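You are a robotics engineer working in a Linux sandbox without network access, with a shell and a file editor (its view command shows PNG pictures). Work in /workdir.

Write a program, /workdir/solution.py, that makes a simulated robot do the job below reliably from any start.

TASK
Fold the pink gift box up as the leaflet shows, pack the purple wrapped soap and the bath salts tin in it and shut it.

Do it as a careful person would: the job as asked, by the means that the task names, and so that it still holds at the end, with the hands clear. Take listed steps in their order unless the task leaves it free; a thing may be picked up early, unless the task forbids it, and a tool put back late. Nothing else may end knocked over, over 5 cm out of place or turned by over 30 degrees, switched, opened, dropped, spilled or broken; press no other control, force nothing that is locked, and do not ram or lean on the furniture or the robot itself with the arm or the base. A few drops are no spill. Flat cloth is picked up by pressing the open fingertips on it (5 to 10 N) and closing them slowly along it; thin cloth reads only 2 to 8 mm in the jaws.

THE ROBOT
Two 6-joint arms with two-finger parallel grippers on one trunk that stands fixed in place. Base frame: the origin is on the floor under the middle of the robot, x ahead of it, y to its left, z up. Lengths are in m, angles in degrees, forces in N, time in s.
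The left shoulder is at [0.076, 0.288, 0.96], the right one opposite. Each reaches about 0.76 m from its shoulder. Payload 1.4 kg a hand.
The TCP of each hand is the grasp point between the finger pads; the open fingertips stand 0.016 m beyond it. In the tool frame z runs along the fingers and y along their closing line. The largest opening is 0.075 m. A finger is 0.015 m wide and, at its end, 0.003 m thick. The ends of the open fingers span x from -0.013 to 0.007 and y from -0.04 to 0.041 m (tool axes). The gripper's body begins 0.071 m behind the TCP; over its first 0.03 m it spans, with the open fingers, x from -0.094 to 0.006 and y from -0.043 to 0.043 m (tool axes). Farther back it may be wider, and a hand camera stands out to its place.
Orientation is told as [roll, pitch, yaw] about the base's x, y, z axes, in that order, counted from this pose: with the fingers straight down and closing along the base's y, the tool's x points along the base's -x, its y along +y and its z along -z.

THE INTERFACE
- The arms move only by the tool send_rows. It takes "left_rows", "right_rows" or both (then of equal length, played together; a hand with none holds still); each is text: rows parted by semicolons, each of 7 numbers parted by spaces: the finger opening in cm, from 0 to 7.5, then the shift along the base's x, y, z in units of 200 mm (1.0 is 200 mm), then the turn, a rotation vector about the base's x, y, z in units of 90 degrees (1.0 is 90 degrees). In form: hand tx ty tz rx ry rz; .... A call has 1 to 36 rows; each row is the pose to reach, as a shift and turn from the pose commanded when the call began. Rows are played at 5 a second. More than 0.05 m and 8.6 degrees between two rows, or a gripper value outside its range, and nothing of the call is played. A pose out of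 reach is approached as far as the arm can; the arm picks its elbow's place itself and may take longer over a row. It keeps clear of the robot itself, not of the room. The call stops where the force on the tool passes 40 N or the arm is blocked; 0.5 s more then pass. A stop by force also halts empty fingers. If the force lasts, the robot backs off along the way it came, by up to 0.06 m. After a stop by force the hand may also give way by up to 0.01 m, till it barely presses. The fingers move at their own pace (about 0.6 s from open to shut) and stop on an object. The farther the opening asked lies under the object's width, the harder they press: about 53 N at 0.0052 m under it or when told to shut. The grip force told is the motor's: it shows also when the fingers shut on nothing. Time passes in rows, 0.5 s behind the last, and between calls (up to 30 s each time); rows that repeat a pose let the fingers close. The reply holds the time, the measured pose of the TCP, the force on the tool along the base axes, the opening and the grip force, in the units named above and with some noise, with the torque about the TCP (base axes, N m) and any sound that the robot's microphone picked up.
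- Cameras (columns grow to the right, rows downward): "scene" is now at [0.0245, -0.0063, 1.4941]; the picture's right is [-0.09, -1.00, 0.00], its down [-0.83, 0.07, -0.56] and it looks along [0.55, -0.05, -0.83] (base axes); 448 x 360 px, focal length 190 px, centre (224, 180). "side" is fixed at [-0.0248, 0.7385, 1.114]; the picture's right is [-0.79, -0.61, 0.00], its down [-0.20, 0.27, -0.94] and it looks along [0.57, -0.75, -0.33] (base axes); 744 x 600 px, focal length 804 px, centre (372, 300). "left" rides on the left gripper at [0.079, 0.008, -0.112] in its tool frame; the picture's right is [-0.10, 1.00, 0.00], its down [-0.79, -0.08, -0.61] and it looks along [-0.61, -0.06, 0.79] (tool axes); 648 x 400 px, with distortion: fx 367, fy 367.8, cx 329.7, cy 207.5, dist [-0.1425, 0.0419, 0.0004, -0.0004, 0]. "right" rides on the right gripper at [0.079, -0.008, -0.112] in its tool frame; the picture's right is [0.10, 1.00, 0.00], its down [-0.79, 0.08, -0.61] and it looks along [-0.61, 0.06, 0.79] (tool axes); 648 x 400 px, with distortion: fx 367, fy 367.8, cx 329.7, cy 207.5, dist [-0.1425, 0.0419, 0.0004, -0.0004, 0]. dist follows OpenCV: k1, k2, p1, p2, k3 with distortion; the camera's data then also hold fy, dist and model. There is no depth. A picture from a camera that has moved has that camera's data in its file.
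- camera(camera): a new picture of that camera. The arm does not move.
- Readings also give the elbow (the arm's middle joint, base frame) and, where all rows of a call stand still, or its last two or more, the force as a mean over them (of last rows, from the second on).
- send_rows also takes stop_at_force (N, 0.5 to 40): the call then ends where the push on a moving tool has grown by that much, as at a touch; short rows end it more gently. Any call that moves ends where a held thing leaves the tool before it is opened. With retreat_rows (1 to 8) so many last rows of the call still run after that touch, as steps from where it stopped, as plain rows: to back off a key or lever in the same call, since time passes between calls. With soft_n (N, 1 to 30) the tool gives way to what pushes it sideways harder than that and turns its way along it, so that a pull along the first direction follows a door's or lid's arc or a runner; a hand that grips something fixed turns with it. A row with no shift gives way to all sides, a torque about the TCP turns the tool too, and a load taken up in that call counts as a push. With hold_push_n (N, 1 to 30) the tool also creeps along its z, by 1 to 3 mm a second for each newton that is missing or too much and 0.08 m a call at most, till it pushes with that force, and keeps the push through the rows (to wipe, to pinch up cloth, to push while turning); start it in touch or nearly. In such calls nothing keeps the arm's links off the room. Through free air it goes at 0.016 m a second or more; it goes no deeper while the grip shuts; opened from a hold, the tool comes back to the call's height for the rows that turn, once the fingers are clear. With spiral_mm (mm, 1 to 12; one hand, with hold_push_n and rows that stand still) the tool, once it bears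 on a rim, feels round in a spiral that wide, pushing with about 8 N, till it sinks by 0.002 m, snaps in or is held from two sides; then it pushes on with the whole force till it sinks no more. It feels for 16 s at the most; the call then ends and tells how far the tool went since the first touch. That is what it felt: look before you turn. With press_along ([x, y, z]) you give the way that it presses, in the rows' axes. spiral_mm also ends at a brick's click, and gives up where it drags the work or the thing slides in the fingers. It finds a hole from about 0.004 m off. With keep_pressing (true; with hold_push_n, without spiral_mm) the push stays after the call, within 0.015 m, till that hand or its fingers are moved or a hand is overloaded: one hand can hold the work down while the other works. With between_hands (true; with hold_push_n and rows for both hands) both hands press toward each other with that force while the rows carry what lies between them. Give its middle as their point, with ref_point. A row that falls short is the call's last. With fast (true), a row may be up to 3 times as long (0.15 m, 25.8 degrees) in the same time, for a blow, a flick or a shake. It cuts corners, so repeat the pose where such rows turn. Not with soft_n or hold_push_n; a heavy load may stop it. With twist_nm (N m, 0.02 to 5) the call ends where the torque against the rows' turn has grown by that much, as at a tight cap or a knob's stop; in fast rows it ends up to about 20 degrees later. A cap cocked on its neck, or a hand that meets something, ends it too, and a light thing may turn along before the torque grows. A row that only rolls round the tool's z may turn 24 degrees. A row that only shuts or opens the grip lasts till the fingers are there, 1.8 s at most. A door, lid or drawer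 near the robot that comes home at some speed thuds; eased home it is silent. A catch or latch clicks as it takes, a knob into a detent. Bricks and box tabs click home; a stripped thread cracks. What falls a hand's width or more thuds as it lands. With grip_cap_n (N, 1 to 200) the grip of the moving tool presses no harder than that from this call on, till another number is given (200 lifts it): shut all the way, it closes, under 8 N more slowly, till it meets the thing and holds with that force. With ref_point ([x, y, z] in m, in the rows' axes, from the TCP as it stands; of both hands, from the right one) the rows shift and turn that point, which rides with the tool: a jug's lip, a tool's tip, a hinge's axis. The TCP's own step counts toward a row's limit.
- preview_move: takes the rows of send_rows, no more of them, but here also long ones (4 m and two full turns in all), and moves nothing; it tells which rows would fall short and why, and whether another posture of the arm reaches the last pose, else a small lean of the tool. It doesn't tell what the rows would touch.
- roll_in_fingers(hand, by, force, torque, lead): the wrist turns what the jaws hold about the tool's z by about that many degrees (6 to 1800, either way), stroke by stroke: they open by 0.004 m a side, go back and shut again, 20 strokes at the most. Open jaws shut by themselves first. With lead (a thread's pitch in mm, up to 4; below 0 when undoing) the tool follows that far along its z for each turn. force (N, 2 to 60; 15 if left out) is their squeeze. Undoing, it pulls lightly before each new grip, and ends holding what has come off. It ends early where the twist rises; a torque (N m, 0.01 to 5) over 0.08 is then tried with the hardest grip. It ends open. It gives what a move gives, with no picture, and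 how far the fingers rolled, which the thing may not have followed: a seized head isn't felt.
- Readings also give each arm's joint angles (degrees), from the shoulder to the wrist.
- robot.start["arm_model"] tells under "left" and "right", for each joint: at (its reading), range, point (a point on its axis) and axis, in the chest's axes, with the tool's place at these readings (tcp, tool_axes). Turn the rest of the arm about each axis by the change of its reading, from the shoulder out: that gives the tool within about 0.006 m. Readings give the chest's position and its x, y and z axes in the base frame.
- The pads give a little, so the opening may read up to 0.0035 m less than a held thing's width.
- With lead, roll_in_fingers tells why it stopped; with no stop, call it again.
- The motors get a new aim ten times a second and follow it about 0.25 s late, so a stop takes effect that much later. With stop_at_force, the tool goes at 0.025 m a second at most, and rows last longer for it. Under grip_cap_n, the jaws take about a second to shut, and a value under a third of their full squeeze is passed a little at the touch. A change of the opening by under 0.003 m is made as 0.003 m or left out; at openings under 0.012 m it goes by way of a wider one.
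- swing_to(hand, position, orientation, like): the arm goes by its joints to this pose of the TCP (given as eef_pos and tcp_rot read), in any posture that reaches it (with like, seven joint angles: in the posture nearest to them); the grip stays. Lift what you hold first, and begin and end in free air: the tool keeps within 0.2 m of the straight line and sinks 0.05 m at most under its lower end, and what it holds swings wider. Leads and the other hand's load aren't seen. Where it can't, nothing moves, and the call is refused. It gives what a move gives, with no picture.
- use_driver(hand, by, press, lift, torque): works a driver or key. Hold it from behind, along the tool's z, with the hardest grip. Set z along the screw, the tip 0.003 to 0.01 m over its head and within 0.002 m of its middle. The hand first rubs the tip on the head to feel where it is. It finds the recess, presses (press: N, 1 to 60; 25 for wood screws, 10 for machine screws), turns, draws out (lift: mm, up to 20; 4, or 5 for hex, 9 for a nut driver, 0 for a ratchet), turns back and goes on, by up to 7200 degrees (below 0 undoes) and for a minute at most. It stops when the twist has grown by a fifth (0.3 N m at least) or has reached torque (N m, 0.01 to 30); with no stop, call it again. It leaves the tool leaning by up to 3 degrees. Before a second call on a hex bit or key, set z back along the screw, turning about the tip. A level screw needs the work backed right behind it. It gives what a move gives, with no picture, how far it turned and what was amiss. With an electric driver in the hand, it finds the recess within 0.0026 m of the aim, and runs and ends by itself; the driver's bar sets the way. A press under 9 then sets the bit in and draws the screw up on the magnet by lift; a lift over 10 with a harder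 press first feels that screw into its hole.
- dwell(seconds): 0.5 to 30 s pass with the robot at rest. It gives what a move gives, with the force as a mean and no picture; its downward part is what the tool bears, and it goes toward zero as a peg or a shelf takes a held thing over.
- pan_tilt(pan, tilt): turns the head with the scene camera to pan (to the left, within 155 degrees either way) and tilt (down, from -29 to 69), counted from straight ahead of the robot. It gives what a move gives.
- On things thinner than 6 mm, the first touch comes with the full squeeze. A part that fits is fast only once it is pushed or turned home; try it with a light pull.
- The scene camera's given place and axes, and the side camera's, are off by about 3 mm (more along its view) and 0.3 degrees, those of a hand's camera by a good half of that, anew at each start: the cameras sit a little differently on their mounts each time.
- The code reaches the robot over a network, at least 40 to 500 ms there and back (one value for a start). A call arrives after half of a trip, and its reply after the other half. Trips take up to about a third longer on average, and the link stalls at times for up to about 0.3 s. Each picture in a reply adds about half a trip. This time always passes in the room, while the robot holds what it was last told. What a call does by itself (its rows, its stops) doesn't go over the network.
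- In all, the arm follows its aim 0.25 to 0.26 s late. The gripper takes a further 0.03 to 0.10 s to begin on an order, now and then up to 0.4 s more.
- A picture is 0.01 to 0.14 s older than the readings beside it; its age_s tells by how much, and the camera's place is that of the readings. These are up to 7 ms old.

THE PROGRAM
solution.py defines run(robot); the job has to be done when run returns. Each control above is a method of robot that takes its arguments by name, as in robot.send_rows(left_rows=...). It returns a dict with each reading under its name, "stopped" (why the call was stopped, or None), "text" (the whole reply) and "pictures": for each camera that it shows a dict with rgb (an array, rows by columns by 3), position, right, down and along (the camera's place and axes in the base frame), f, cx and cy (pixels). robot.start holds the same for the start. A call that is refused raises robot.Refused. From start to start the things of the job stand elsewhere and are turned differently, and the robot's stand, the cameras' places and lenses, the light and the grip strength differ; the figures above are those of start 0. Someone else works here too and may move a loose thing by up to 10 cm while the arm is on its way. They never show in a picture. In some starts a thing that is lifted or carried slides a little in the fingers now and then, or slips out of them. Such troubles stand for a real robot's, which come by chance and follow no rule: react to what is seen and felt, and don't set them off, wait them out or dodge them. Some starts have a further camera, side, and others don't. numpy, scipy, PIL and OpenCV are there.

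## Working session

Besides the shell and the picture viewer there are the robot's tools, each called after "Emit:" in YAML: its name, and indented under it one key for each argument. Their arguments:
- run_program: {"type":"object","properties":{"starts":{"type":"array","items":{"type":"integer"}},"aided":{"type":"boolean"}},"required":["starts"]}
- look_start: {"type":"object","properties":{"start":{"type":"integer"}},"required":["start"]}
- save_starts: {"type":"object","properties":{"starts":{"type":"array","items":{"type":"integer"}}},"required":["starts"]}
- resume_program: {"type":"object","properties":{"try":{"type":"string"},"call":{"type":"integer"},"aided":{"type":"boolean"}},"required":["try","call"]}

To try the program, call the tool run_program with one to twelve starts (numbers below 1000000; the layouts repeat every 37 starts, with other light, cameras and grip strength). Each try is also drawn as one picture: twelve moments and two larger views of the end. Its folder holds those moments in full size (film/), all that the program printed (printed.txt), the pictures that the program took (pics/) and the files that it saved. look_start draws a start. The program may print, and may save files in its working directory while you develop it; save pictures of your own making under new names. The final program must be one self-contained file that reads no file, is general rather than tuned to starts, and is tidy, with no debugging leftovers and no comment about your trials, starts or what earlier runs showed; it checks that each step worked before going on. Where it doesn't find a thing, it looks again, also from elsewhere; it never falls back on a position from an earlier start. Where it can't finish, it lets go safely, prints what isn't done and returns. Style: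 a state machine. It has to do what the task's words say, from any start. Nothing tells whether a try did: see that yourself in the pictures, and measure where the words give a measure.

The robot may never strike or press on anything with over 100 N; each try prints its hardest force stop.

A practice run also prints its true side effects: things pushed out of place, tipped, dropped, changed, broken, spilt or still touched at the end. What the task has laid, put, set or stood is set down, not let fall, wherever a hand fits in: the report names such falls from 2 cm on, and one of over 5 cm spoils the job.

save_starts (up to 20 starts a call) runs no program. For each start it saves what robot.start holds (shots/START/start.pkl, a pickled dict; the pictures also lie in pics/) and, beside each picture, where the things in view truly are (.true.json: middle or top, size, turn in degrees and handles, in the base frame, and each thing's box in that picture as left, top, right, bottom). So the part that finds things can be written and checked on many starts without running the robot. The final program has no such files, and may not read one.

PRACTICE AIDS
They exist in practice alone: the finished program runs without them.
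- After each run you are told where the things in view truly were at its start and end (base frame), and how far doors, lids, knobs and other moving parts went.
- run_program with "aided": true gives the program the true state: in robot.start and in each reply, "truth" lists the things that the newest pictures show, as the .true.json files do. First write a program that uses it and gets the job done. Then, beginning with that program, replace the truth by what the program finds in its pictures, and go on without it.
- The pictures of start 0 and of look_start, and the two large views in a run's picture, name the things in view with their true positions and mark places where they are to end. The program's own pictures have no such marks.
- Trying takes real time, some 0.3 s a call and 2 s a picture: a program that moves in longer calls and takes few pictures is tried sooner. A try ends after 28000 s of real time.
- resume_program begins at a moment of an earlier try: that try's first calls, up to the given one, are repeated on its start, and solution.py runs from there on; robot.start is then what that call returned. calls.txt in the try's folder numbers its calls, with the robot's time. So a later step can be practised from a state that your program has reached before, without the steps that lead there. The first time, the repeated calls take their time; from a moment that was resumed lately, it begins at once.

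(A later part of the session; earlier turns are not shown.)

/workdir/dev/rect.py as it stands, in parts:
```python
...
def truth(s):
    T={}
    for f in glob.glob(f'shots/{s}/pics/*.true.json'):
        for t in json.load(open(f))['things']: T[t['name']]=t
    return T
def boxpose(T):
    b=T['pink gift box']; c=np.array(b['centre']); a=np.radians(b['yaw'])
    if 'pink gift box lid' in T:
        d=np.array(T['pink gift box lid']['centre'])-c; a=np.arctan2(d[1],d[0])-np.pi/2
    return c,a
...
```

View /workdir/view/a.png

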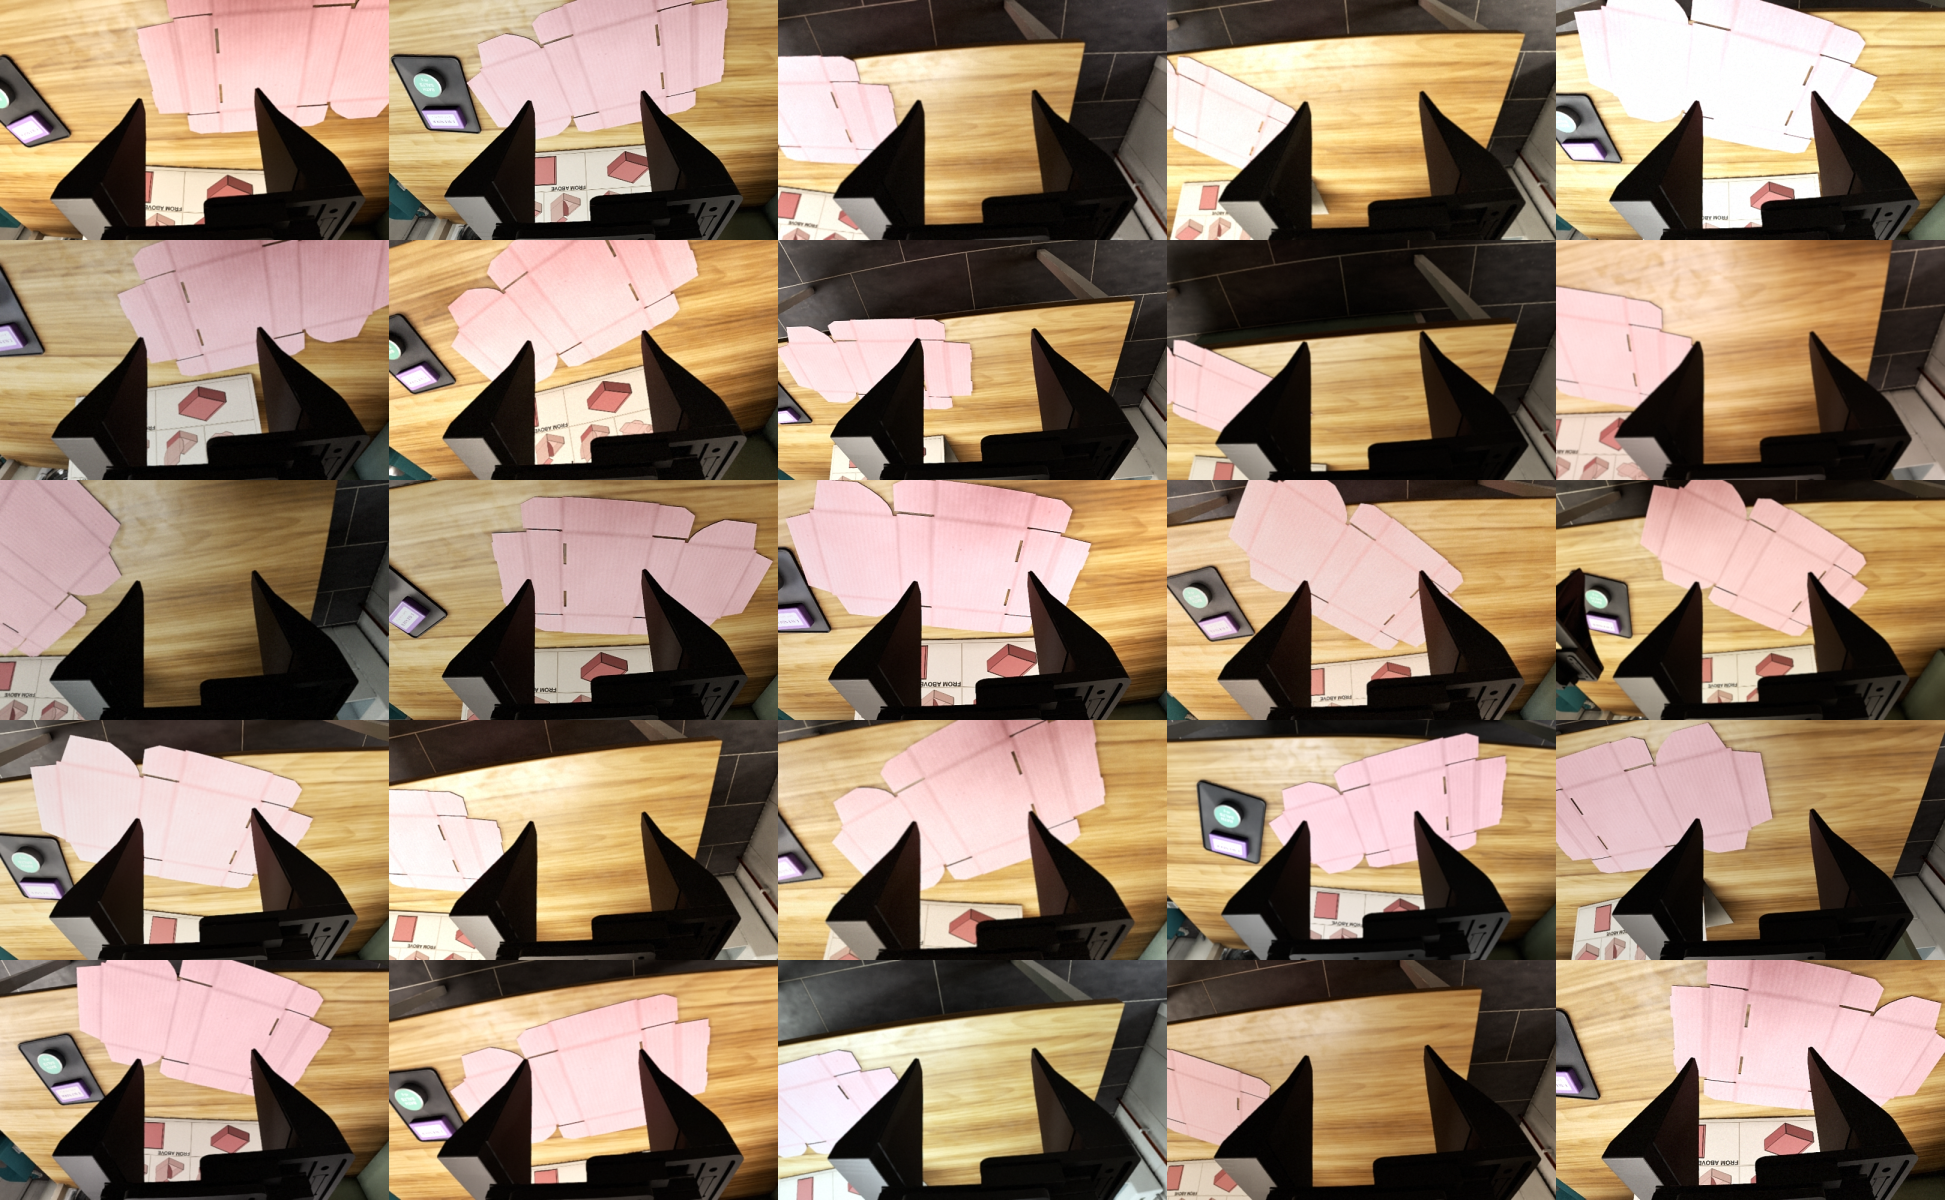

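View /workdir/view/b.png

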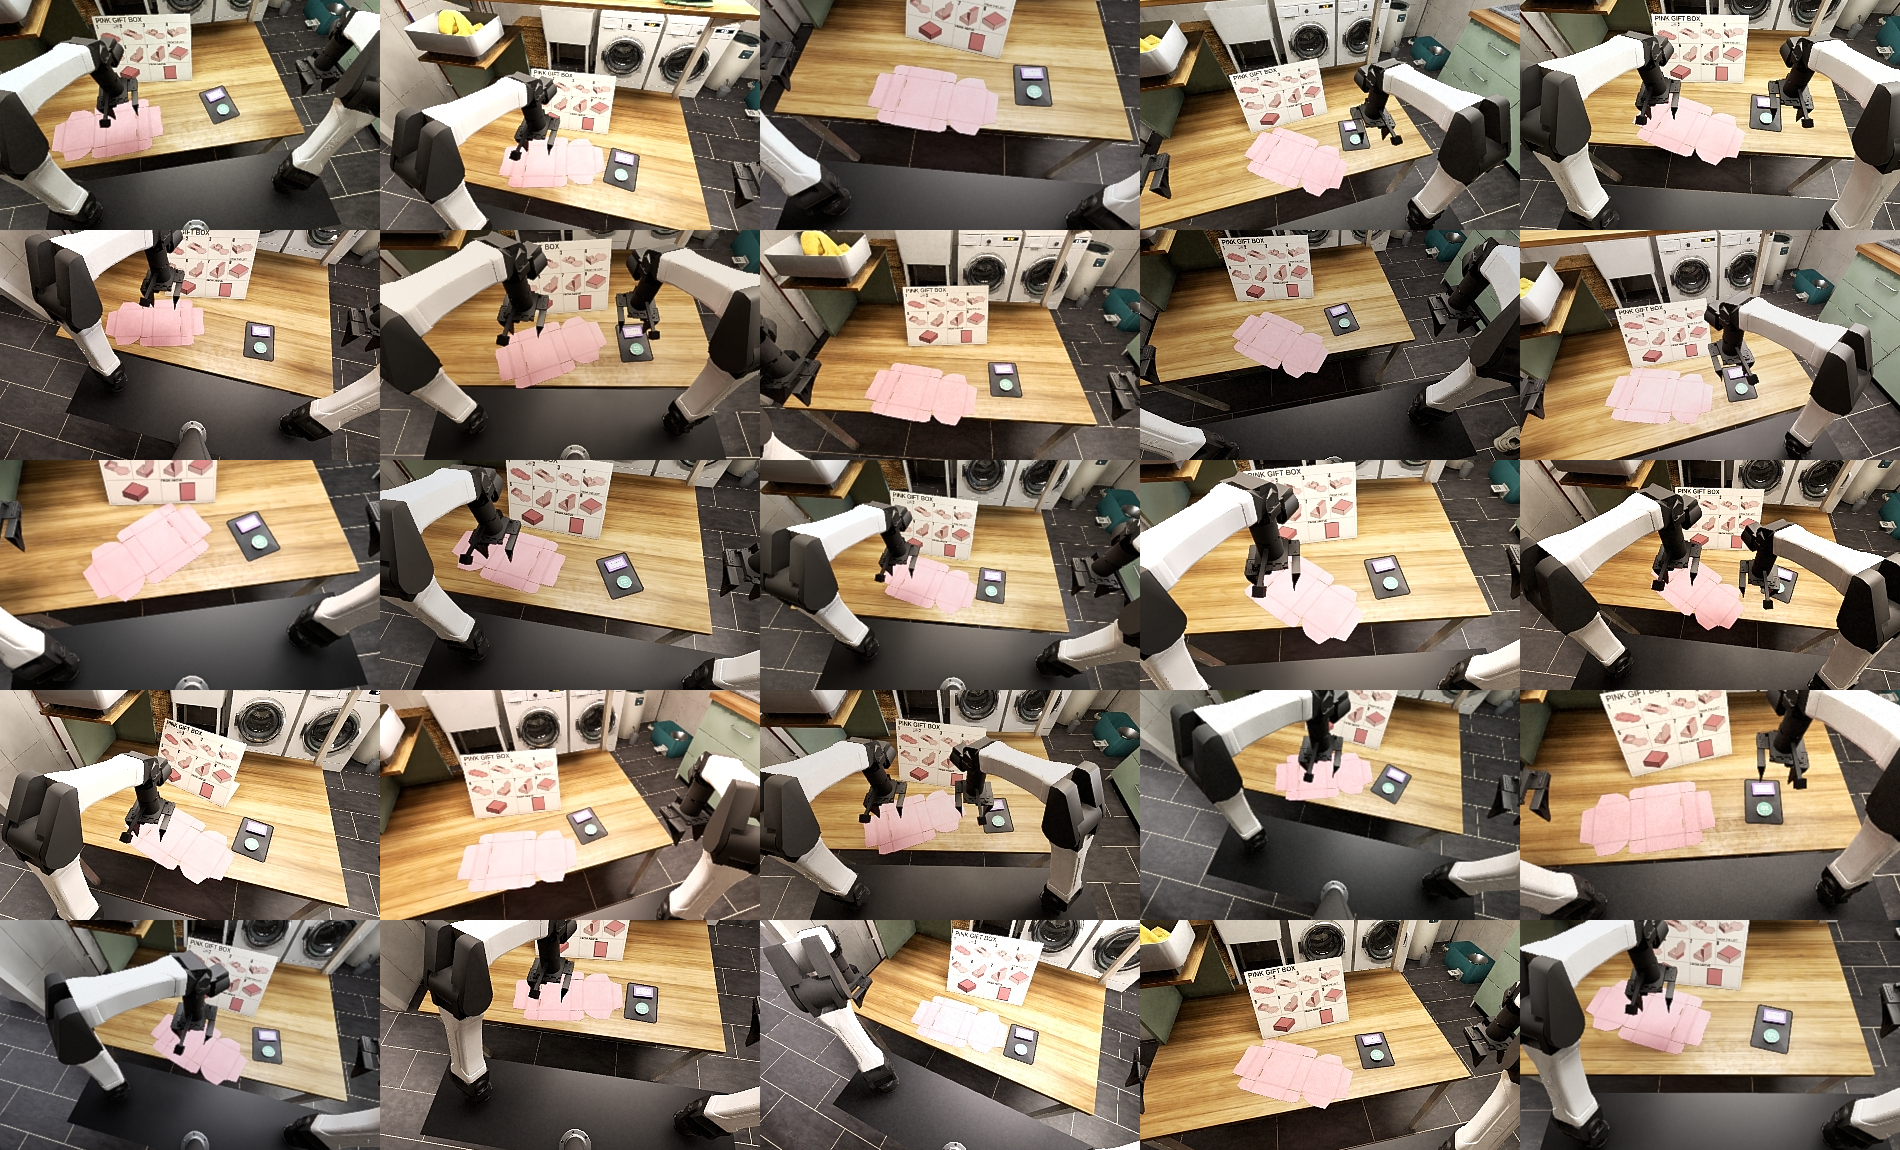

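```bash
cd /workdir; cat > dev/base.py <<'EOF'
import numpy as np
import cv2
from scipy.spatial.transform import Rotation
np.set_printoptions(precision=4, suppress=True, linewidth=220)
HANDS = ('left', 'right')
DOWN = np.diag([-1.0, 1.0, -1.0])
EX, EY, EZ = np.eye(3)

def unit(v):
    v = np.asarray(v, float); return v / np.linalg.norm(v)
def turn(v):
    return cv2.Rodrigues(np.asarray(v, float))[0]
def rotvec(R):
    return Rotation.from_matrix(R).as_rotvec()
def frame(R=np.eye(3), p=(0, 0, 0)):
    T = np.eye(4); T[:3, :3] = R; T[:3, 3] = p; return T
def inv(T):
    return frame(T[:3, :3].T, -T[:3, :3].T @ T[:3, 3])
def apply(T, P):
    return np.asarray(P, float) @ T[:3, :3].T + T[:3, 3]
def about(point, axis, angle):
    R = turn(np.asarray(axis, float) * angle); return frame(R, point - R @ point)
def from_rpy(a):
    return Rotation.from_euler('xyz', a, degrees=True).as_matrix() @ DOWN
def to_rpy(R):
    return Rotation.from_matrix(R @ DOWN).as_euler('xyz', degrees=True)
def flat(x, y, yaw, z=0.7215):
    return frame(turn(EZ * yaw), (x, y, z))
def gap(A, B):
    return np.r_[A[:3, 3] - B[:3, 3], rotvec(A[:3, :3] @ B[:3, :3].T)]

class Chain:
    """Kinematics of one arm."""
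    def __init__(s, model, chest):
        k = [i for i, (lo, hi) in enumerate(model['range']) if hi > lo]
        s.used = k
        s.q0 = np.radians(model['at'])[k]
        s.lo, s.hi = np.radians(model['range'])[k].T
        s.point = np.array(model['point'])[k] + chest
        s.axis = np.array([unit(model['axis'][i]) for i in k])
        u, _, vt = np.linalg.svd(np.array(model['tool_axes']).T)
        s.tool = frame(u @ vt, np.array(model['tcp']) + chest)
    def links(s, q):
        T = np.eye(4); out = []
        for p, a, d in zip(s.point, s.axis, q - s.q0):
            T = T @ about(p, a, d); out.append(T)
        return out
    def fk(s, q):
        return s.links(q)[-1] @ s.tool
    def jac(s, q):
        L = s.links(q); T = L[-1] @ s.tool
        A = np.array([M[:3, :3] @ a for M, a in zip(L, s.axis)])
        P = np.array([apply(M, p) for M, p in zip(L, s.point)])
        return T, np.hstack([np.cross(A, T[:3, 3] - P), A]).T
    def ik(s, goal, q, its=30):
        q = q.copy(); w = np.array([1, 1, 1, .2, .2, .2])
        for _ in range(its):
            T, J = s.jac(q); e = gap(goal, T) * w
            if np.linalg.norm(e) < 2e-5: break
            J = J * w[:, None]
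            d = np.linalg.solve(J.T @ J + 1e-5 * np.eye(6), J.T @ e)
            q = np.clip(q + d * min(1, 0.4 / np.abs(d).max()), s.lo, s.hi)
        return q, np.linalg.norm(e)

class Picture:
    def __init__(s, d):
        s.rgb = d['rgb']
        u, _, vt = np.linalg.svd(np.array([d['right'], d['down'], d['along']], float).T)
        s.pose = frame(u @ vt, d['position'])
        s.f = np.array([d['f'], d.get('fy', d['f'])]); s.c = np.array([d['cx'], d['cy']]) - 0.5
        s.k = np.array(d.get('dist', np.zeros(5)), float)
        s.h, s.w = s.rgb.shape[:2]
    def project(s, P):
        """P in the camera's frame."""
        z = np.maximum(P[..., 2], 1e-3); x, y = P[..., 0] / z, P[..., 1] / z
        r2 = np.minimum(x * x + y * y, 4.0); k1, k2, p1, p2, k3 = s.k
        g = 1 + r2 * (k1 + r2 * (k2 + r2 * k3))
        return np.stack([x * g + 2 * p1 * x * y + p2 * (r2 + 2 * x * x), y * g + p1 * (r2 + 2 * y * y) + 2 * p2 * x * y], -1) * s.f + s.c
    def rays(s, uv):
        K = np.array([[s.f[0], 0, s.c[0]], [0, s.f[1], s.c[1]], [0, 0, 1]])
        n = cv2.undistortPointsIter(np.asarray(uv, float).reshape(-1, 1, 2), K, s.k, None, None, (3, 20, 1e-6))[:, 0]
        return np.c_[n, np.ones(len(n))]
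    def sample(s, img, uv):
        uv = np.asarray(uv, np.float32)
        return cv2.remap(img, uv[..., 0], uv[..., 1], cv2.INTER_LINEAR, borderMode=cv2.BORDER_REPLICATE)
    def inside(s, uv, m=2):
        return (uv[..., 0] > m) & (uv[..., 0] < s.w - 1 - m) & (uv[..., 1] > m) & (uv[..., 1] < s.h - 1 - m)
EOF
cat > dev/flatfit.py <<'EOF'
HALF = np.array([(0,-177.5),(28,-177.5),(28.5,-180),(60.5,-180),(61,-177.5),(76,-177.5),(78,-129.3),(78.5,-122.6),(81.5,-122.6),(81.5,-68.2),
  (84.3,-68.2),(84.3,-126.5),(121,-126.5),(131.3,-106.5),(131.3,-68.2),(132.7,-68.2),(132.7,68.2),(131.3,68.2),(131.3,106),(121,126.5),(84.3,126.5),(84.3,68.2),
  (81,68.2),(81,122.7),(77.1,122.7),(77.1,128.5),(86,131),(96,140),(105,151),(113,163),(120.5,176),(120.5,233),(77.1,248),(77.1,255.6),(72,255.6),(61,298),(0,298)]) / 1000
SLOT = np.array([(26.5,-66.5),(26.5,-61.5),(62.5,-61.5),(62.5,-66.5)]) / 1000
def edge_points(half=None, slot=None, step=0.005):
    half = HALF if half is None else half; slot = SLOT if slot is None else slot
    segs = list(zip(half[:-1], half[1:])) + list(zip(slot, np.roll(slot, -1, 0)))
    P, N, I = [], [], []
    for i, (a, b) in enumerate(segs):
        L = np.linalg.norm(b - a)
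        if L < 0.008: continue
        d = (b - a) / L
        for t in np.linspace(0.003, L - 0.003, max(2, int(L / step))):
            for m in (1, -1):
                p = a + d * t
                P.append([m * p[0], p[1], 0.0015]); N.append([m * d[1], -d[0], 0]); I.append(i)
    return np.array(P), np.array(N), np.array(I)
EP, EN, EI = edge_points()
def find_edges(pic, img, uv, n, reach):
    t = np.arange(-reach - 3, reach + 3.01, 0.5)
    tan = n[:, ::-1] * [1, -1]
    prof = sum(pic.sample(img, uv[:, None] + k * tan[:, None] + t[None, :, None] * n[:, None]) for k in (-1, 0, 1)) / 3
    g = prof[:, :-2] - prof[:, 2:]
    inner = np.minimum(prof[:, :-8], prof[:, 1:-7])
    g = g[:, 5:-5]; inner = inner[:, :g.shape[1]]; tt = t[6:-6]
    level = np.percentile(prof[:, 0], 70)
    sc = np.minimum(g / level, 0.25 + 0.1 * g / level) * np.clip((inner / level - 0.55) / 0.2, 0, 1) * np.exp(-0.5 * (tt / (0.9 * reach)) ** 2)
    j = np.clip(sc.argmax(1), 1, len(tt) - 2); r = np.arange(len(j))
    for _ in range(2):
        j = np.clip(j + (g[r, j + 1] > g[r, j]).astype(int) - (g[r, j - 1] > g[r, j]), 1, len(tt) - 2)
    a, b, c = g[r, j - 1], g[r, j], g[r, j + 1]
    off = tt[j] + 0.5 * np.clip(0.5 * (a - c) / np.minimum(a - 2 * b + c, -1e-6), -1, 1)
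    return off, sc[r, j] > 0.04
def fit_flat(pic, C, reaches=(24, 16, 10, 6, 4, 3, 3), prior=(0.02, 0.1)):
    """C: blank in camera's frame."""
    img = cv2.GaussianBlur(pic.rgb[..., 2].astype(np.float32), (0, 0), 0.7)
    C0 = C.copy()
    for reach in reaches:
        P = apply(C, EP); uv = pic.project(P)
        tan = pic.project(apply(C, EP + 1e-3 * np.cross(EZ, EN))) - uv
        n = tan[:, ::-1] * [1, -1]; n /= np.linalg.norm(n, axis=1)[:, None] + 1e-12
        n *= np.sign(np.sum(n * (pic.project(apply(C, EP + 1e-3 * EN)) - uv), 1))[:, None]
        vis = pic.inside(uv, 4) & (P[:, 2] > 0.03)
        off, ok = find_edges(pic, img, uv[vis], n[vis], reach)
        idx = np.flatnonzero(vis)[ok]; tgt = (uv[vis] + off[:, None] * n[vis])[ok]; n = n[idx]
        for it in range(5):
            P = apply(C, EP[idx]); u = pic.project(P); r = np.sum((tgt - u) * n, 1)
            G = np.stack([np.sum((pic.project(P + 1e-5 * e) - u) * n, 1) / 1e-5 for e in np.eye(3)], 1)
            J = np.c_[G, np.cross(P, G)]
            sig = max(0.4, reach / 6 * (2 if it < 2 else 1))
            w = 1 / (1 + (r / sig) ** 2) ** (1 if it < 2 else 2) / (sig * 3) ** 2
            D = C @ inv(C0); e0 = np.r_[D[:3, 3], rotvec(D[:3, :3])]
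            Lm = np.diag(1 / np.repeat(prior, 3) ** 2)
            H = J.T @ (J * w[:, None]) + Lm
            d = np.linalg.solve(H, J.T @ (w * r) - Lm @ e0)
            C = frame(turn(d[3:]), d[:3]) @ C
    good = np.abs(r) < 1.0
    return C, dict(n=int(good.sum()), of=int(vis.sum()), rms=float(np.sqrt(np.mean(r[good] ** 2))), idx=idx[good], tgt=tgt[good], H=H)
def draw_flat(pic, C, info=None, z=2):
    im = cv2.resize(pic.rgb[..., ::-1], None, fx=z, fy=z, interpolation=cv2.INTER_CUBIC)
    for u in pic.project(apply(C, EP)): cv2.circle(im, tuple(int(x) for x in (u + 0.5) * z), 1, (255, 0, 0), -1)
    if info:
        for u in info['tgt']: cv2.circle(im, tuple(int(x) for x in (u + 0.5) * z), 1, (0, 160, 0), -1)
    return im
EOF
cat > dev/t1.py <<'EOF'
exec(open('dev/base.py').read()); exec(open('dev/flatfit.py').read())
import pickle,sys; sys.path.insert(0,'dev')
from rect import truth,boxpose
obs=[]; ims=[]
for s in range(37):
    d=pickle.load(open(f'shots/{s}/start.pkl','rb')); c,a=boxpose(truth(s)); B=flat(c[0],c[1],a)
    for cn in ('left','side'):
        pic=Picture(d['pictures'][cn]); C0=inv(pic.pose)@B
        try: C,info=fit_flat(pic,C0,prior=(0.01,0.06) if cn=='left' else (0.005,0.01))
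        except Exception as e: print(s,cn,e); continue
        true=B@inv(C)
        if cn=='left':
            tool=frame(from_rpy(d['left_tcp_rot']),d['left_eef_pos']); M=inv(tool)@pic.pose
            g=gap(true@inv(M),tool); print(s,cn,info['n'],info['of'],round(info['rms'],2),(g[:3]*1000).round(1),np.degrees(g[3:]).round(1),'mount',M[:3,3])
            if s<9: ims.append(draw_flat(pic,C,info,1))
        if info['n']>250: obs.append((pic,C,info,cn))
cv2.imwrite('view/a.png',np.vstack([np.hstack(ims[i*3:i*3+3]) for i in range(3)]))
import collections
res=collections.defaultdict(list)
for pic,C,info,cn in obs:
    if cn!='left': continue
    T=inv(C); r=pic.rays(info['tgt'])@T[:3,:3].T; P=T[:3,3]+r*((0.0015-T[2,3])/r[:,2])[:,None]
    e=np.sum((P-EP[info['idx']])*EN[info['idx']],1)
    for i,v in zip(EI[info['idx']],e): res[i].append(v*1000)
for i in sorted(res): print(i,(np.r_[HALF[:-1],SLOT][i]*1000),len(res[i]),np.median(res[i]).round(2),np.std(res[i]).round(2))
EOF
python3 dev/t1.py
```

```text
0 left 298 386 0.4 [ 1.5 10.3 -1.5] [3.2 0.7 1.9] mount [ 0.0791  0.0076 -0.1135]
1 left 281 386 0.39 [-3.4  2.5 -1.7] [ 0.7  1.1 -1.5] mount [ 0.0788  0.0076 -0.1136]
2 left 343 386 0.42 [-1.1 -2.1 -6.3] [ 1.  -4.7  0.4] mount [ 0.0792  0.0077 -0.1134]
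3 left 305 349 0.47 [-1.8  2.8 -1.3] [1.  0.5 0.4] mount [ 0.0787  0.0078 -0.1135]
4 left 307 386 0.36 [ 0.5 -4.7 -5.4] [-1.5 -3.1  0.6] mount [ 0.0791  0.0077 -0.1138]
5 left 192 260 0.39 [-1.7 -0.8 -0. ] [-0.7  0.2  5. ] mount [ 0.079   0.0078 -0.1136]
6 left 226 263 0.43 [-0.   3.9 -5.6] [1.8 2.5 2. ] mount [ 0.0793  0.0072 -0.1132]
7 left 269 312 0.46 [-1.1 -1.8 -1.2] [-1.7 -0.2 -0.4] mount [ 0.0787  0.0076 -0.1132]
8 left 183 196 0.4 [-3.6  0.2 -3. ] [-0.7  1.2  2.9] mount [ 0.0791  0.0076 -0.1135]
9 left 301 386 0.4 [-0.7 -0.9 -5.1] [ 0.9 -2.   1.6] mount [ 0.0792  0.0075 -0.1135]
10 left 294 386 0.41 [-1.6 -5.3 -6.7] [-0.1 -3.4  2.5] mount [ 0.079   0.0077 -0.1133]
11 left 253 288 0.38 [-1.5  3.  -2.3] [-1.4  0.4 -5.4] mount [ 0.0785  0.0078 -0.1137]
12 left 225 254 0.38 [ 1.8 -2.  -4.3] [-1.6 -1.3  1.2] mount [ 0.079   0.008  -0.1135]
13 left 291 333 0.4 [-1.3 -2.8 -0.8] [-0.6 -3.3  1.6] mount [ 0.079   0.0078 -0.1134]
14 left 187 231 0.37 [ 2.  -3.6 -1. ] [-0.3  0.7  1.3] mount [ 0.0791  0.0076 -0.1137]
15 left 185 291 0.35 [-0.5 -4.5 -4.5] [-1.3 -0.2  2. ] mount [ 0.079   0.008  -0.1134]
16 left 274 339 0.39 [ 0.3 -2.6 -4. ] [-1.4 -1.6  2. ] mount [ 0.0788  0.0078 -0.1134]
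17 left 220 258 0.37 [ 1.4  0.5 -4.4] [-0.9  0.9  4.5] mount [ 0.0792  0.0081 -0.1134]
18 left 263 292 0.42 [-0.6  1.1 -3.4] [ 2.6 -1.3 -5.5] mount [ 0.0793  0.008  -0.1136]
19 left 290 377 0.34 [ 5.5 -6.  -2.8] [-2.4  0.3 -2.8] mount [ 0.079   0.0082 -0.1136]
20 left 88 263 0.39 [0.1 2.3 0. ] [-0.2  0.2  0.8] mount [ 0.0786  0.0079 -0.1138]
21 left 151 230 0.42 [-5.2 -5.1  2.1] [-0.6  0.7 -2.5] mount [ 0.0787  0.0081 -0.1135]
22 left 169 183 0.39 [0.4 0.3 1.6] [ 0.6  0.3 -2.9] mount [ 0.0787  0.0075 -0.1135]
23 left 286 386 0.41 [-1.5  2.3 -2.5] [-0.7 -0.9 -0.3] mount [ 0.079   0.0077 -0.1136]
24 left 273 355 0.41 [-1.9  3.6 -3. ] [ 0.9  0.7 -1.1] mount [ 0.0785  0.008  -0.1137]
25 left 284 356 0.39 [ 1.   9.4 -5.7] [0.9 2.3 1.8] mount [ 0.0793  0.008  -0.1132]
26 left 326 370 0.42 [-4.2  1.1 -1.8] [-1.  -0.1  1.2] mount [ 0.0791  0.0077 -0.113 ]
27 left 301 386 0.43 [ 0.8  3.4 -3.2] [ 1.3 -0.4  1.4] mount [ 0.0788  0.0079 -0.1132]
28 left 164 219 0.42 [-5.3  0.6  4.7] [-0.1 -1.7 -1.6] mount [ 0.0787  0.0077 -0.1132]
29 left 261 339 0.42 [-1.3  3.9 -4.1] [0.4 2.6 0.3] mount [ 0.0792  0.0076 -0.1133]
30 left 339 386 0.46 [-4.7 -0.9  0.1] [-0.6 -1.9  6.9] mount [ 0.079   0.008  -0.1135]
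31 left 251 315 0.39 [-1.5 -4.1  0.3] [-0.6 -0.6 -0.6] mount [ 0.0794  0.008  -0.1134]
32 left 274 340 0.39 [-2.2 -4.8 -2.9] [-1.1 -2.8  2.1] mount [ 0.0791  0.0075 -0.1131]
33 left 249 386 0.41 [ 1.   8.2 -4.1] [ 1.7  2.5 -1.5] mount [ 0.0794  0.0078 -0.1134]
34 left 134 258 0.45 [-6.1 10.4  3.1] [ 3.  -1.6  0. ] mount [ 0.079   0.0081 -0.1135]
35 left 127 235 0.35 [  2.6 -11.1   2.3] [-2.   1.6 -0.4] mount [ 0.0789  0.0077 -0.1134]
36 left 258 348 0.47 [ 3.1  3.2 -3.8] [-0.1  0.2 -2.8] mount [ 0.0785  0.0079 -0.1133]
0 [   0.  -177.5] 182 -0.19 0.21
2 [  28.5 -180. ] 218 0.2 0.27
4 [  61.  -177.5] 101 -0.32 0.32
5 [  76.  -177.5] 281 0.11 0.47
8 [  81.5 -122.6] 280 0.5 0.52
10 [ 84.3 -68.2] 344 -0.85 0.42
11 [  84.3 -126.5] 235 0.59 0.37
12 [ 121.  -126.5] 139 -0.16 0.33
13 [ 131.3 -106.5] 213 -0.63 0.33
15 [132.7 -68.2] 979 -0.17 0.34
17 [131.3  68.2] 208 -0.61 0.34
18 [131.3 106. ] 129 -0.13 0.32
19 [121.  126.5] 246 0.33 0.36
20 [ 84.3 126.5] 424 -0.46 0.33
22 [81.  68.2] 399 0.18 0.47
25 [ 77.1 128.5] 74 -0.16 0.38
26 [ 86. 131.] 56 0.5 0.45
27 [ 96. 140.] 40 0.93 0.36
28 [105. 151.] 61 0.71 0.34
29 [113. 163.] 102 -0.1 0.39
30 [120.5 176. ] 352 -0.41 0.34
31 [120.5 233. ] 270 0.12 0.6
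34 [ 72.  255.6] 285 -0.02 0.38
35 [ 61. 298.] 452 0.07 0.21
37 [ 26.5 -61.5] 275 0.48 0.24
39 [ 62.5 -66.5] 277 0.12 0.22
```

View /workdir/view/a.png

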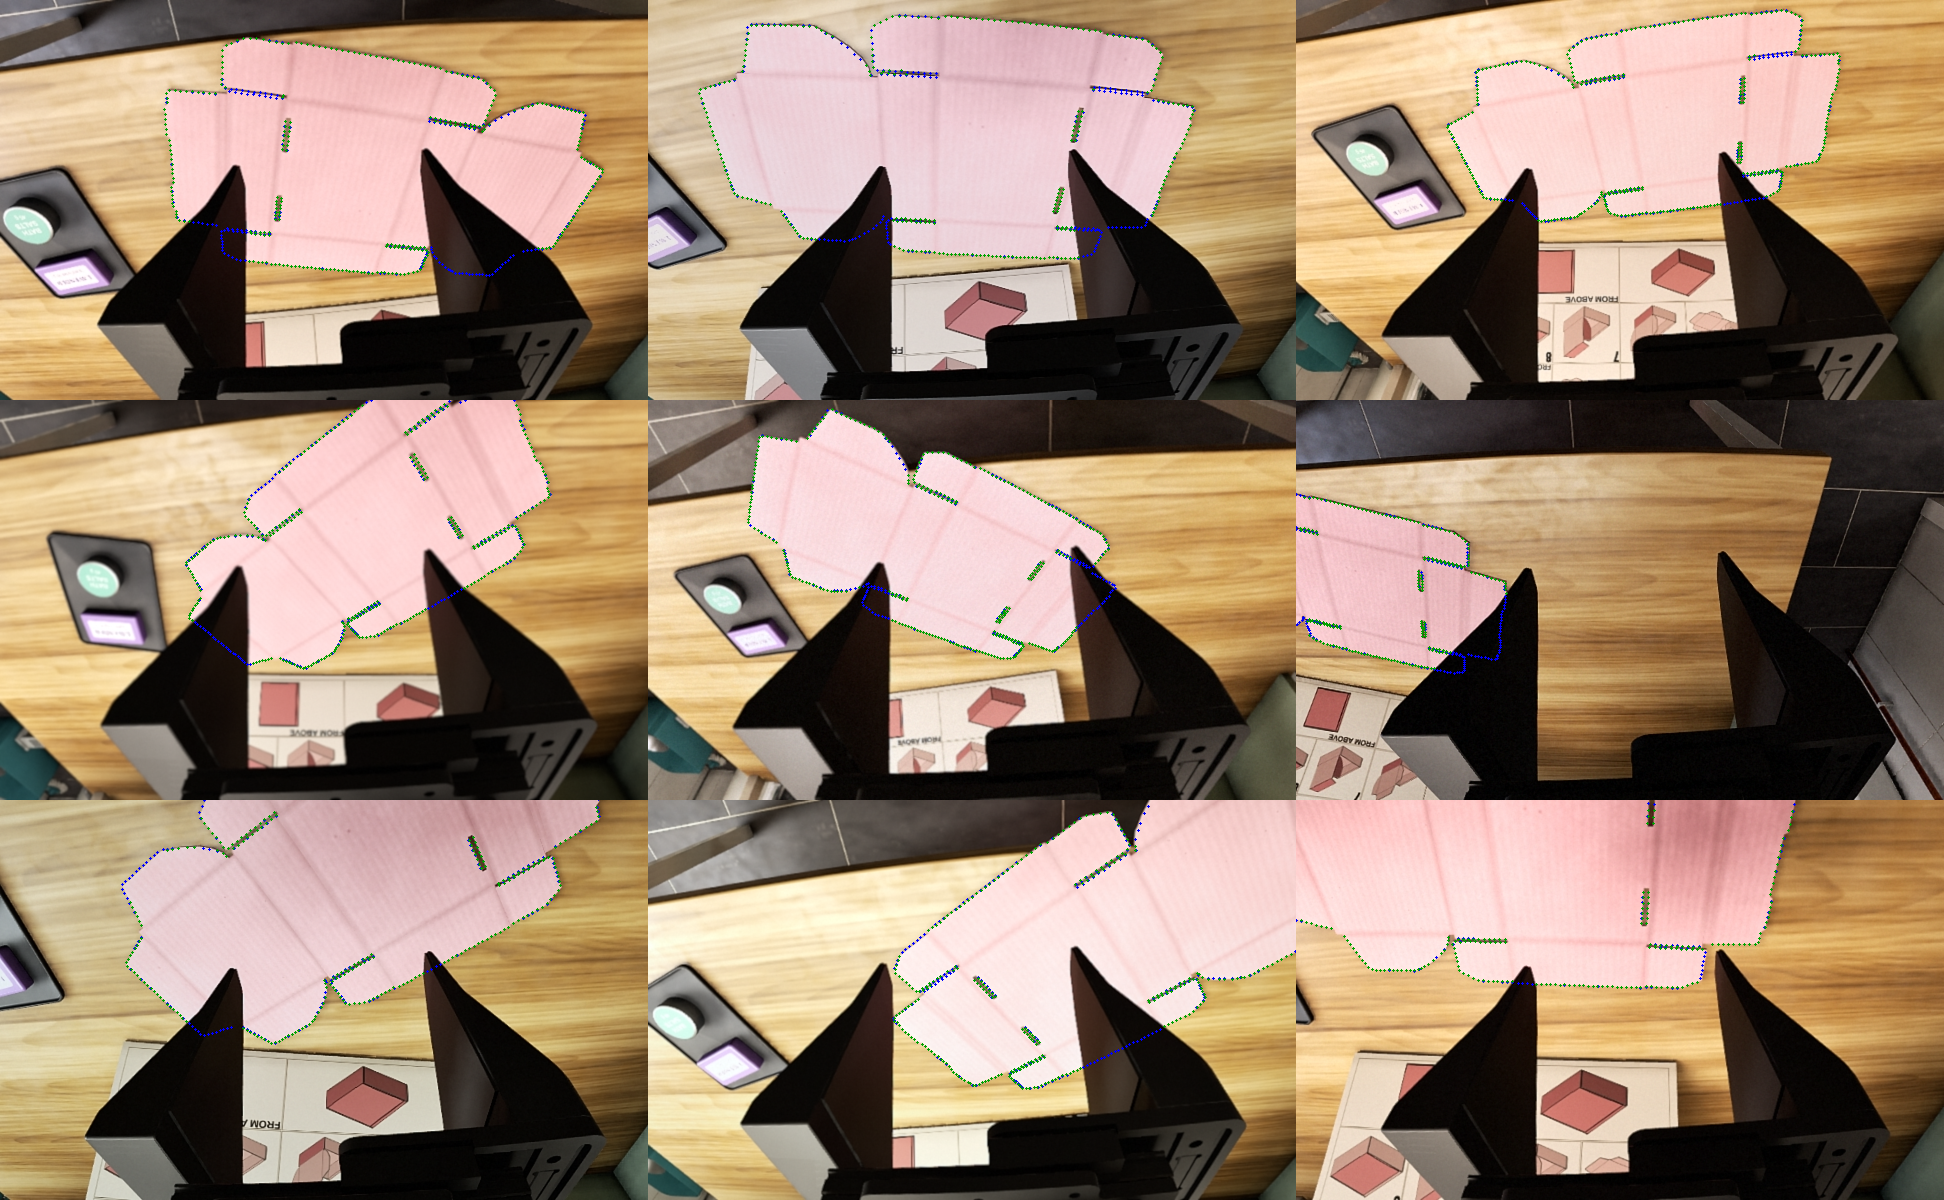

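```bash
cd /workdir; python3 - <<'EOF'
import pickle
for s in range(0,37,3):
    d=pickle.load(open(f'shots/{s}/start.pkl','rb'))
    print(s,d['left_eef_pos'],d['left_tcp_rot'],d['right_eef_pos'],d['right_tcp_rot'],d['chest position'])
EOF
cat > dev/rob.py <<'EOF'
import time, pickle
class Rob:
    def __init__(s, robot):
        s.r = robot; s.last = robot.start; s.n = 0; s.log = []; s.truth = {}
        s.model = robot.start.get('arm_model') or ARM_MODEL
        s.chain = {h: Chain(s.model[h], np.array([0, 0, 0.96])) for h in HANDS}
        s.cmd = {h: s.read(h) for h in HANDS}
        s.grip = {h: min(0.075, s.last[h + '_grip_width']) for h in HANDS}
        s.note(robot.start)
    def note(s, r):
        for t in r.get('truth', []): s.truth[t['name'].replace('pink gift box ', '')] = t
    def read(s, h): return frame(from_rpy(s.last[h + '_tcp_rot']), s.last[h + '_eef_pos'])
    def q(s, h): return np.radians(s.last[h + '_joint angles'])[s.chain[h].used]
    def call(s, name, **k):
        t = time.time(); r = getattr(s.r, name)(**k); s.n += 1
        if 'left_eef_pos' in r: s.last = r
        s.note(r)
        s.log.append((name, k, {a: b for a, b in r.items() if a != 'pictures'}, {h: s.cmd[h].copy() for h in HANDS}))
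        extra = [l for l in r['text'].split('\n') if l.split(':')[0].split('_')[0] not in ('time', 'left', 'right', 'chest position', 'chest axes', 'head pan, tilt', 'taken') and 'joints allow' not in l]
        if name != 'camera': print(f'#{s.n} {name} real {time.time()-t:.1f}s t={r.get("time")} stopped={r.get("stopped")}', extra or '')
        return r
    def shoot(s, cam):
        r = s.call('camera', camera=cam); d = r['pictures'][cam]
        s.log[-1][2]['pic'] = d; s.log[-1][2]['state'] = {a: b for a, b in s.last.items() if a != 'pictures'}
        return Picture(d)
    def angles(s): return {k: round(t['now']) for k, t in s.truth.items() if 'now' in t and abs(t['now']) > 0.5}
    def box(s):
        t = s.truth['pink gift box']; c = np.array(t['centre']); a = np.radians(t['yaw'])
        if 'lid' in s.truth and abs(s.truth['back wall']['now']) < 2:
            d = np.array(s.truth['lid']['pivot']) - c; a2 = np.arctan2(d[1], d[0]) - np.pi / 2
            if abs((a2 - a + np.pi) % (2 * np.pi) - np.pi) < 0.012: a = a2
        return flat(c[0], c[1], a)
    def feasible(s, h, Ts, q=None):
        q = s.q(h) if q is None else q
        for T in Ts:
            q, e = s.chain[h].ik(T, q)
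            if e > 3e-4 or (q < s.chain[h].lo + 0.04).any() or (q > s.chain[h].hi - 0.04).any(): return False
        return True
    def rows(s, goals, step=0.03, astep=7.0):
        paths = {h: [] for h in goals}
        cur = {h: (s.cmd[h], s.grip[h]) for h in goals}
        for i in range(max(len(g) for g in goals.values())):
            tg = {h: g[min(i, len(g) - 1)] for h, g in goals.items()}
            tg = {h: (t if isinstance(t, tuple) else (t, cur[h][1])) for h, t in tg.items()}
            g = {h: gap(tg[h][0], cur[h][0]) for h in goals}
            n = int(np.ceil(max(max(np.linalg.norm(v[:3]) / step, np.degrees(np.linalg.norm(v[3:])) / astep, 1e-6) for v in g.values())))
            for h in goals:
                A = cur[h][0]
                paths[h] += [(frame(turn(g[h][3:] * j / n) @ A[:3, :3], A[:3, 3] + g[h][:3] * j / n), tg[h][1]) for j in range(1, n + 1)]
                cur[h] = tg[h]
        return paths
    def move(s, goals, step=0.03, astep=7.0, hold=0, **k):
        paths = s.rows(goals, step, astep)
        for h in goals: paths[h] += [paths[h][-1]] * hold
        for a in range(0, len(next(iter(paths.values()))), 36):
            args = {}
            for h in goals:
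                A = s.cmd[h]
                args[h + '_rows'] = '; '.join(' '.join(f'{x:.5f}' for x in [g * 100, *(gap(T, A) / np.repeat([0.2, np.pi / 2], 3))]) for T, g in paths[h][a:a + 36])
                s.cmd[h], s.grip[h] = paths[h][a:a + 36][-1]
            r = s.call('send_rows', **args, **k)
            for h in goals:
                e = gap(s.read(h), s.cmd[h])
                print('   ', h, s.read(h)[:3, 3], 'err', (e[:3] * 1000).round(1), np.degrees(e[3:]).round(1), 'F', r[h + '_force'], 'w', r[h + '_grip_width'], 'q', np.degrees(s.q(h)).round())
            if r['stopped'] or 'out of reach' in r['text']:
                for h in goals: s.cmd[h] = s.read(h)
                break
        return r
    def save(s): pickle.dump(s.log, open('log.pkl', 'wb'))
EOF
python3 - <<'EOF'
import pickle
d=pickle.load(open('/workdir/shots/0/start.pkl','rb'))
open('/workdir/dev/armmodel.py','w').write('ARM_MODEL = '+repr(d['arm_model'])+'\n')
EOF
cat > dev/e2.py <<'EOF'
def run(robot):
    b = Rob(robot); rng = np.random.default_rng(1)
    B = b.box(); print(B)
    park = {'left': frame(from_rpy([0, 0, 0]), (0.25, 0.48, 0.93)), 'right': frame(from_rpy([0, 0, 0]), (0.25, -0.48, 0.93))}
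    b.move({h: [park[h]] for h in HANDS})
    b.shoot('scene')
    for h in HANDS:
        k = 0; tries = 0
        while k < 22 and tries < 3000:
            tries += 1
            R = turn(np.r_[rng.uniform(-0.55, 0.55, 2), 0]) @ from_rpy([0, 0, rng.uniform(-75, 75) + (-25 if h == 'left' else 35)])
            p = np.r_[apply(B, (0, 0.04, 0))[:2] + rng.uniform((-0.16, -0.16), (0.0, 0.12)), rng.uniform(0.76, 0.86)]
            T = frame(R, p)
            cam = apply(T, (0.079, 0, -0.113)); along = R @ [-0.61, 0, 0.79]
            hit = apply(inv(B), cam + along * (0.72 - cam[2]) / along[2])
            if along[2] > -0.5 or abs(hit[0]) > 0.12 or not -0.12 < hit[1] < 0.2 or cam[2] < 0.85 or p[0] < 0.28: continue
            if not b.feasible(h, [t for t, _ in b.rows({h: [T]})[h]]): continue
            b.move({h: [(T, 0.0 if k % 4 else 0.075)]}, hold=1); b.shoot(h); k += 1
            if k % 6 == 0: b.shoot('side'); b.shoot('scene')
        up = b.cmd[h].copy(); up[2, 3] = 0.87
        b.move({h: [up, park[h]]})
    b.save()
EOF
cat dev/base.py dev/armmodel.py dev/rob.py dev/e2.py > solution.py
```

```text
0 [0.3249, 0.0751, 0.935] [-0.7, -0.2, -0.3] [0.29, -0.5642, 0.9355] [-0.8, -0.1, -0.1] [-0.0001, -0.0, 0.96]
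3 [0.2836, 0.1751, 1.0105] [-0.5, 0.0, -0.2] [0.3679, -0.4665, 0.9345] [-0.8, -0.2, -0.3] [0.0001, 0.0001, 0.96]
6 [0.3508, 0.1803, 0.9552] [-0.7, -0.2, -0.1] [0.2702, -0.4537, 0.9713] [-0.5, 0.1, -0.4] [0.0, 0.0001, 0.9598]
9 [0.2954, 0.1551, 1.0129] [-0.5, 0.0, 0.0] [0.2637, -0.459, 1.0094] [-0.5, -0.2, 0.1] [-0.0001, 0.0, 0.9599]
12 [0.3483, 0.1833, 0.9343] [-0.4, -0.1, -0.2] [0.3447, -0.5002, 0.9348] [-0.8, -0.1, -0.2] [-0.0001, -0.0001, 0.9601]
15 [0.2874, 0.4316, 0.9802] [0.3, 0.1, 0.1] [0.3161, -0.2346, 0.9834] [0.5, -0.1, 0.2] [-0.0, 0.0, 0.9601]
18 [0.3004, 0.1486, 0.9856] [0.2, -0.5, -0.2] [0.345, -0.1906, 0.9342] [0.4, -0.1, 0.1] [0.0, -0.0, 0.9599]
21 [0.343, 0.5028, 0.9335] [0.9, -0.2, 0.2] [0.2936, -0.1574, 0.9961] [0.5, -0.1, 0.1] [-0.0001, -0.0001, 0.96]
24 [0.3235, 0.2273, 0.9325] [0.1, -0.4, 0.0] [0.2845, -0.4262, 0.9661] [-0.5, 0.4, -0.1] [0.0, -0.0, 0.96]
27 [0.3423, 0.2427, 0.9342] [0.4, -0.4, 0.0] [0.2827, -0.4325, 0.9667] [-0.4, 0.8, 0.0] [-0.0001, -0.0002, 0.96]
30 [0.3093, 0.129, 0.9878] [0.2, -0.4, -0.3] [0.2761, -0.4488, 0.987] [-0.1, -0.2, -0.1] [-0.0, 0.0001, 0.9602]
33 [0.3713, 0.1381, 0.934] [0.1, -0.7, -0.3] [0.2698, -0.4574, 0.993] [-0.8, 0.1, -0.2] [-0.0001, 0.0, 0.9601]
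36 [0.3879, 0.1722, 0.9344] [0.2, -0.4, -0.2] [0.2761, -0.4441, 0.993] [-0.8, 0.0, -0.2] [-0.0, 0.0001, 0.96]
```

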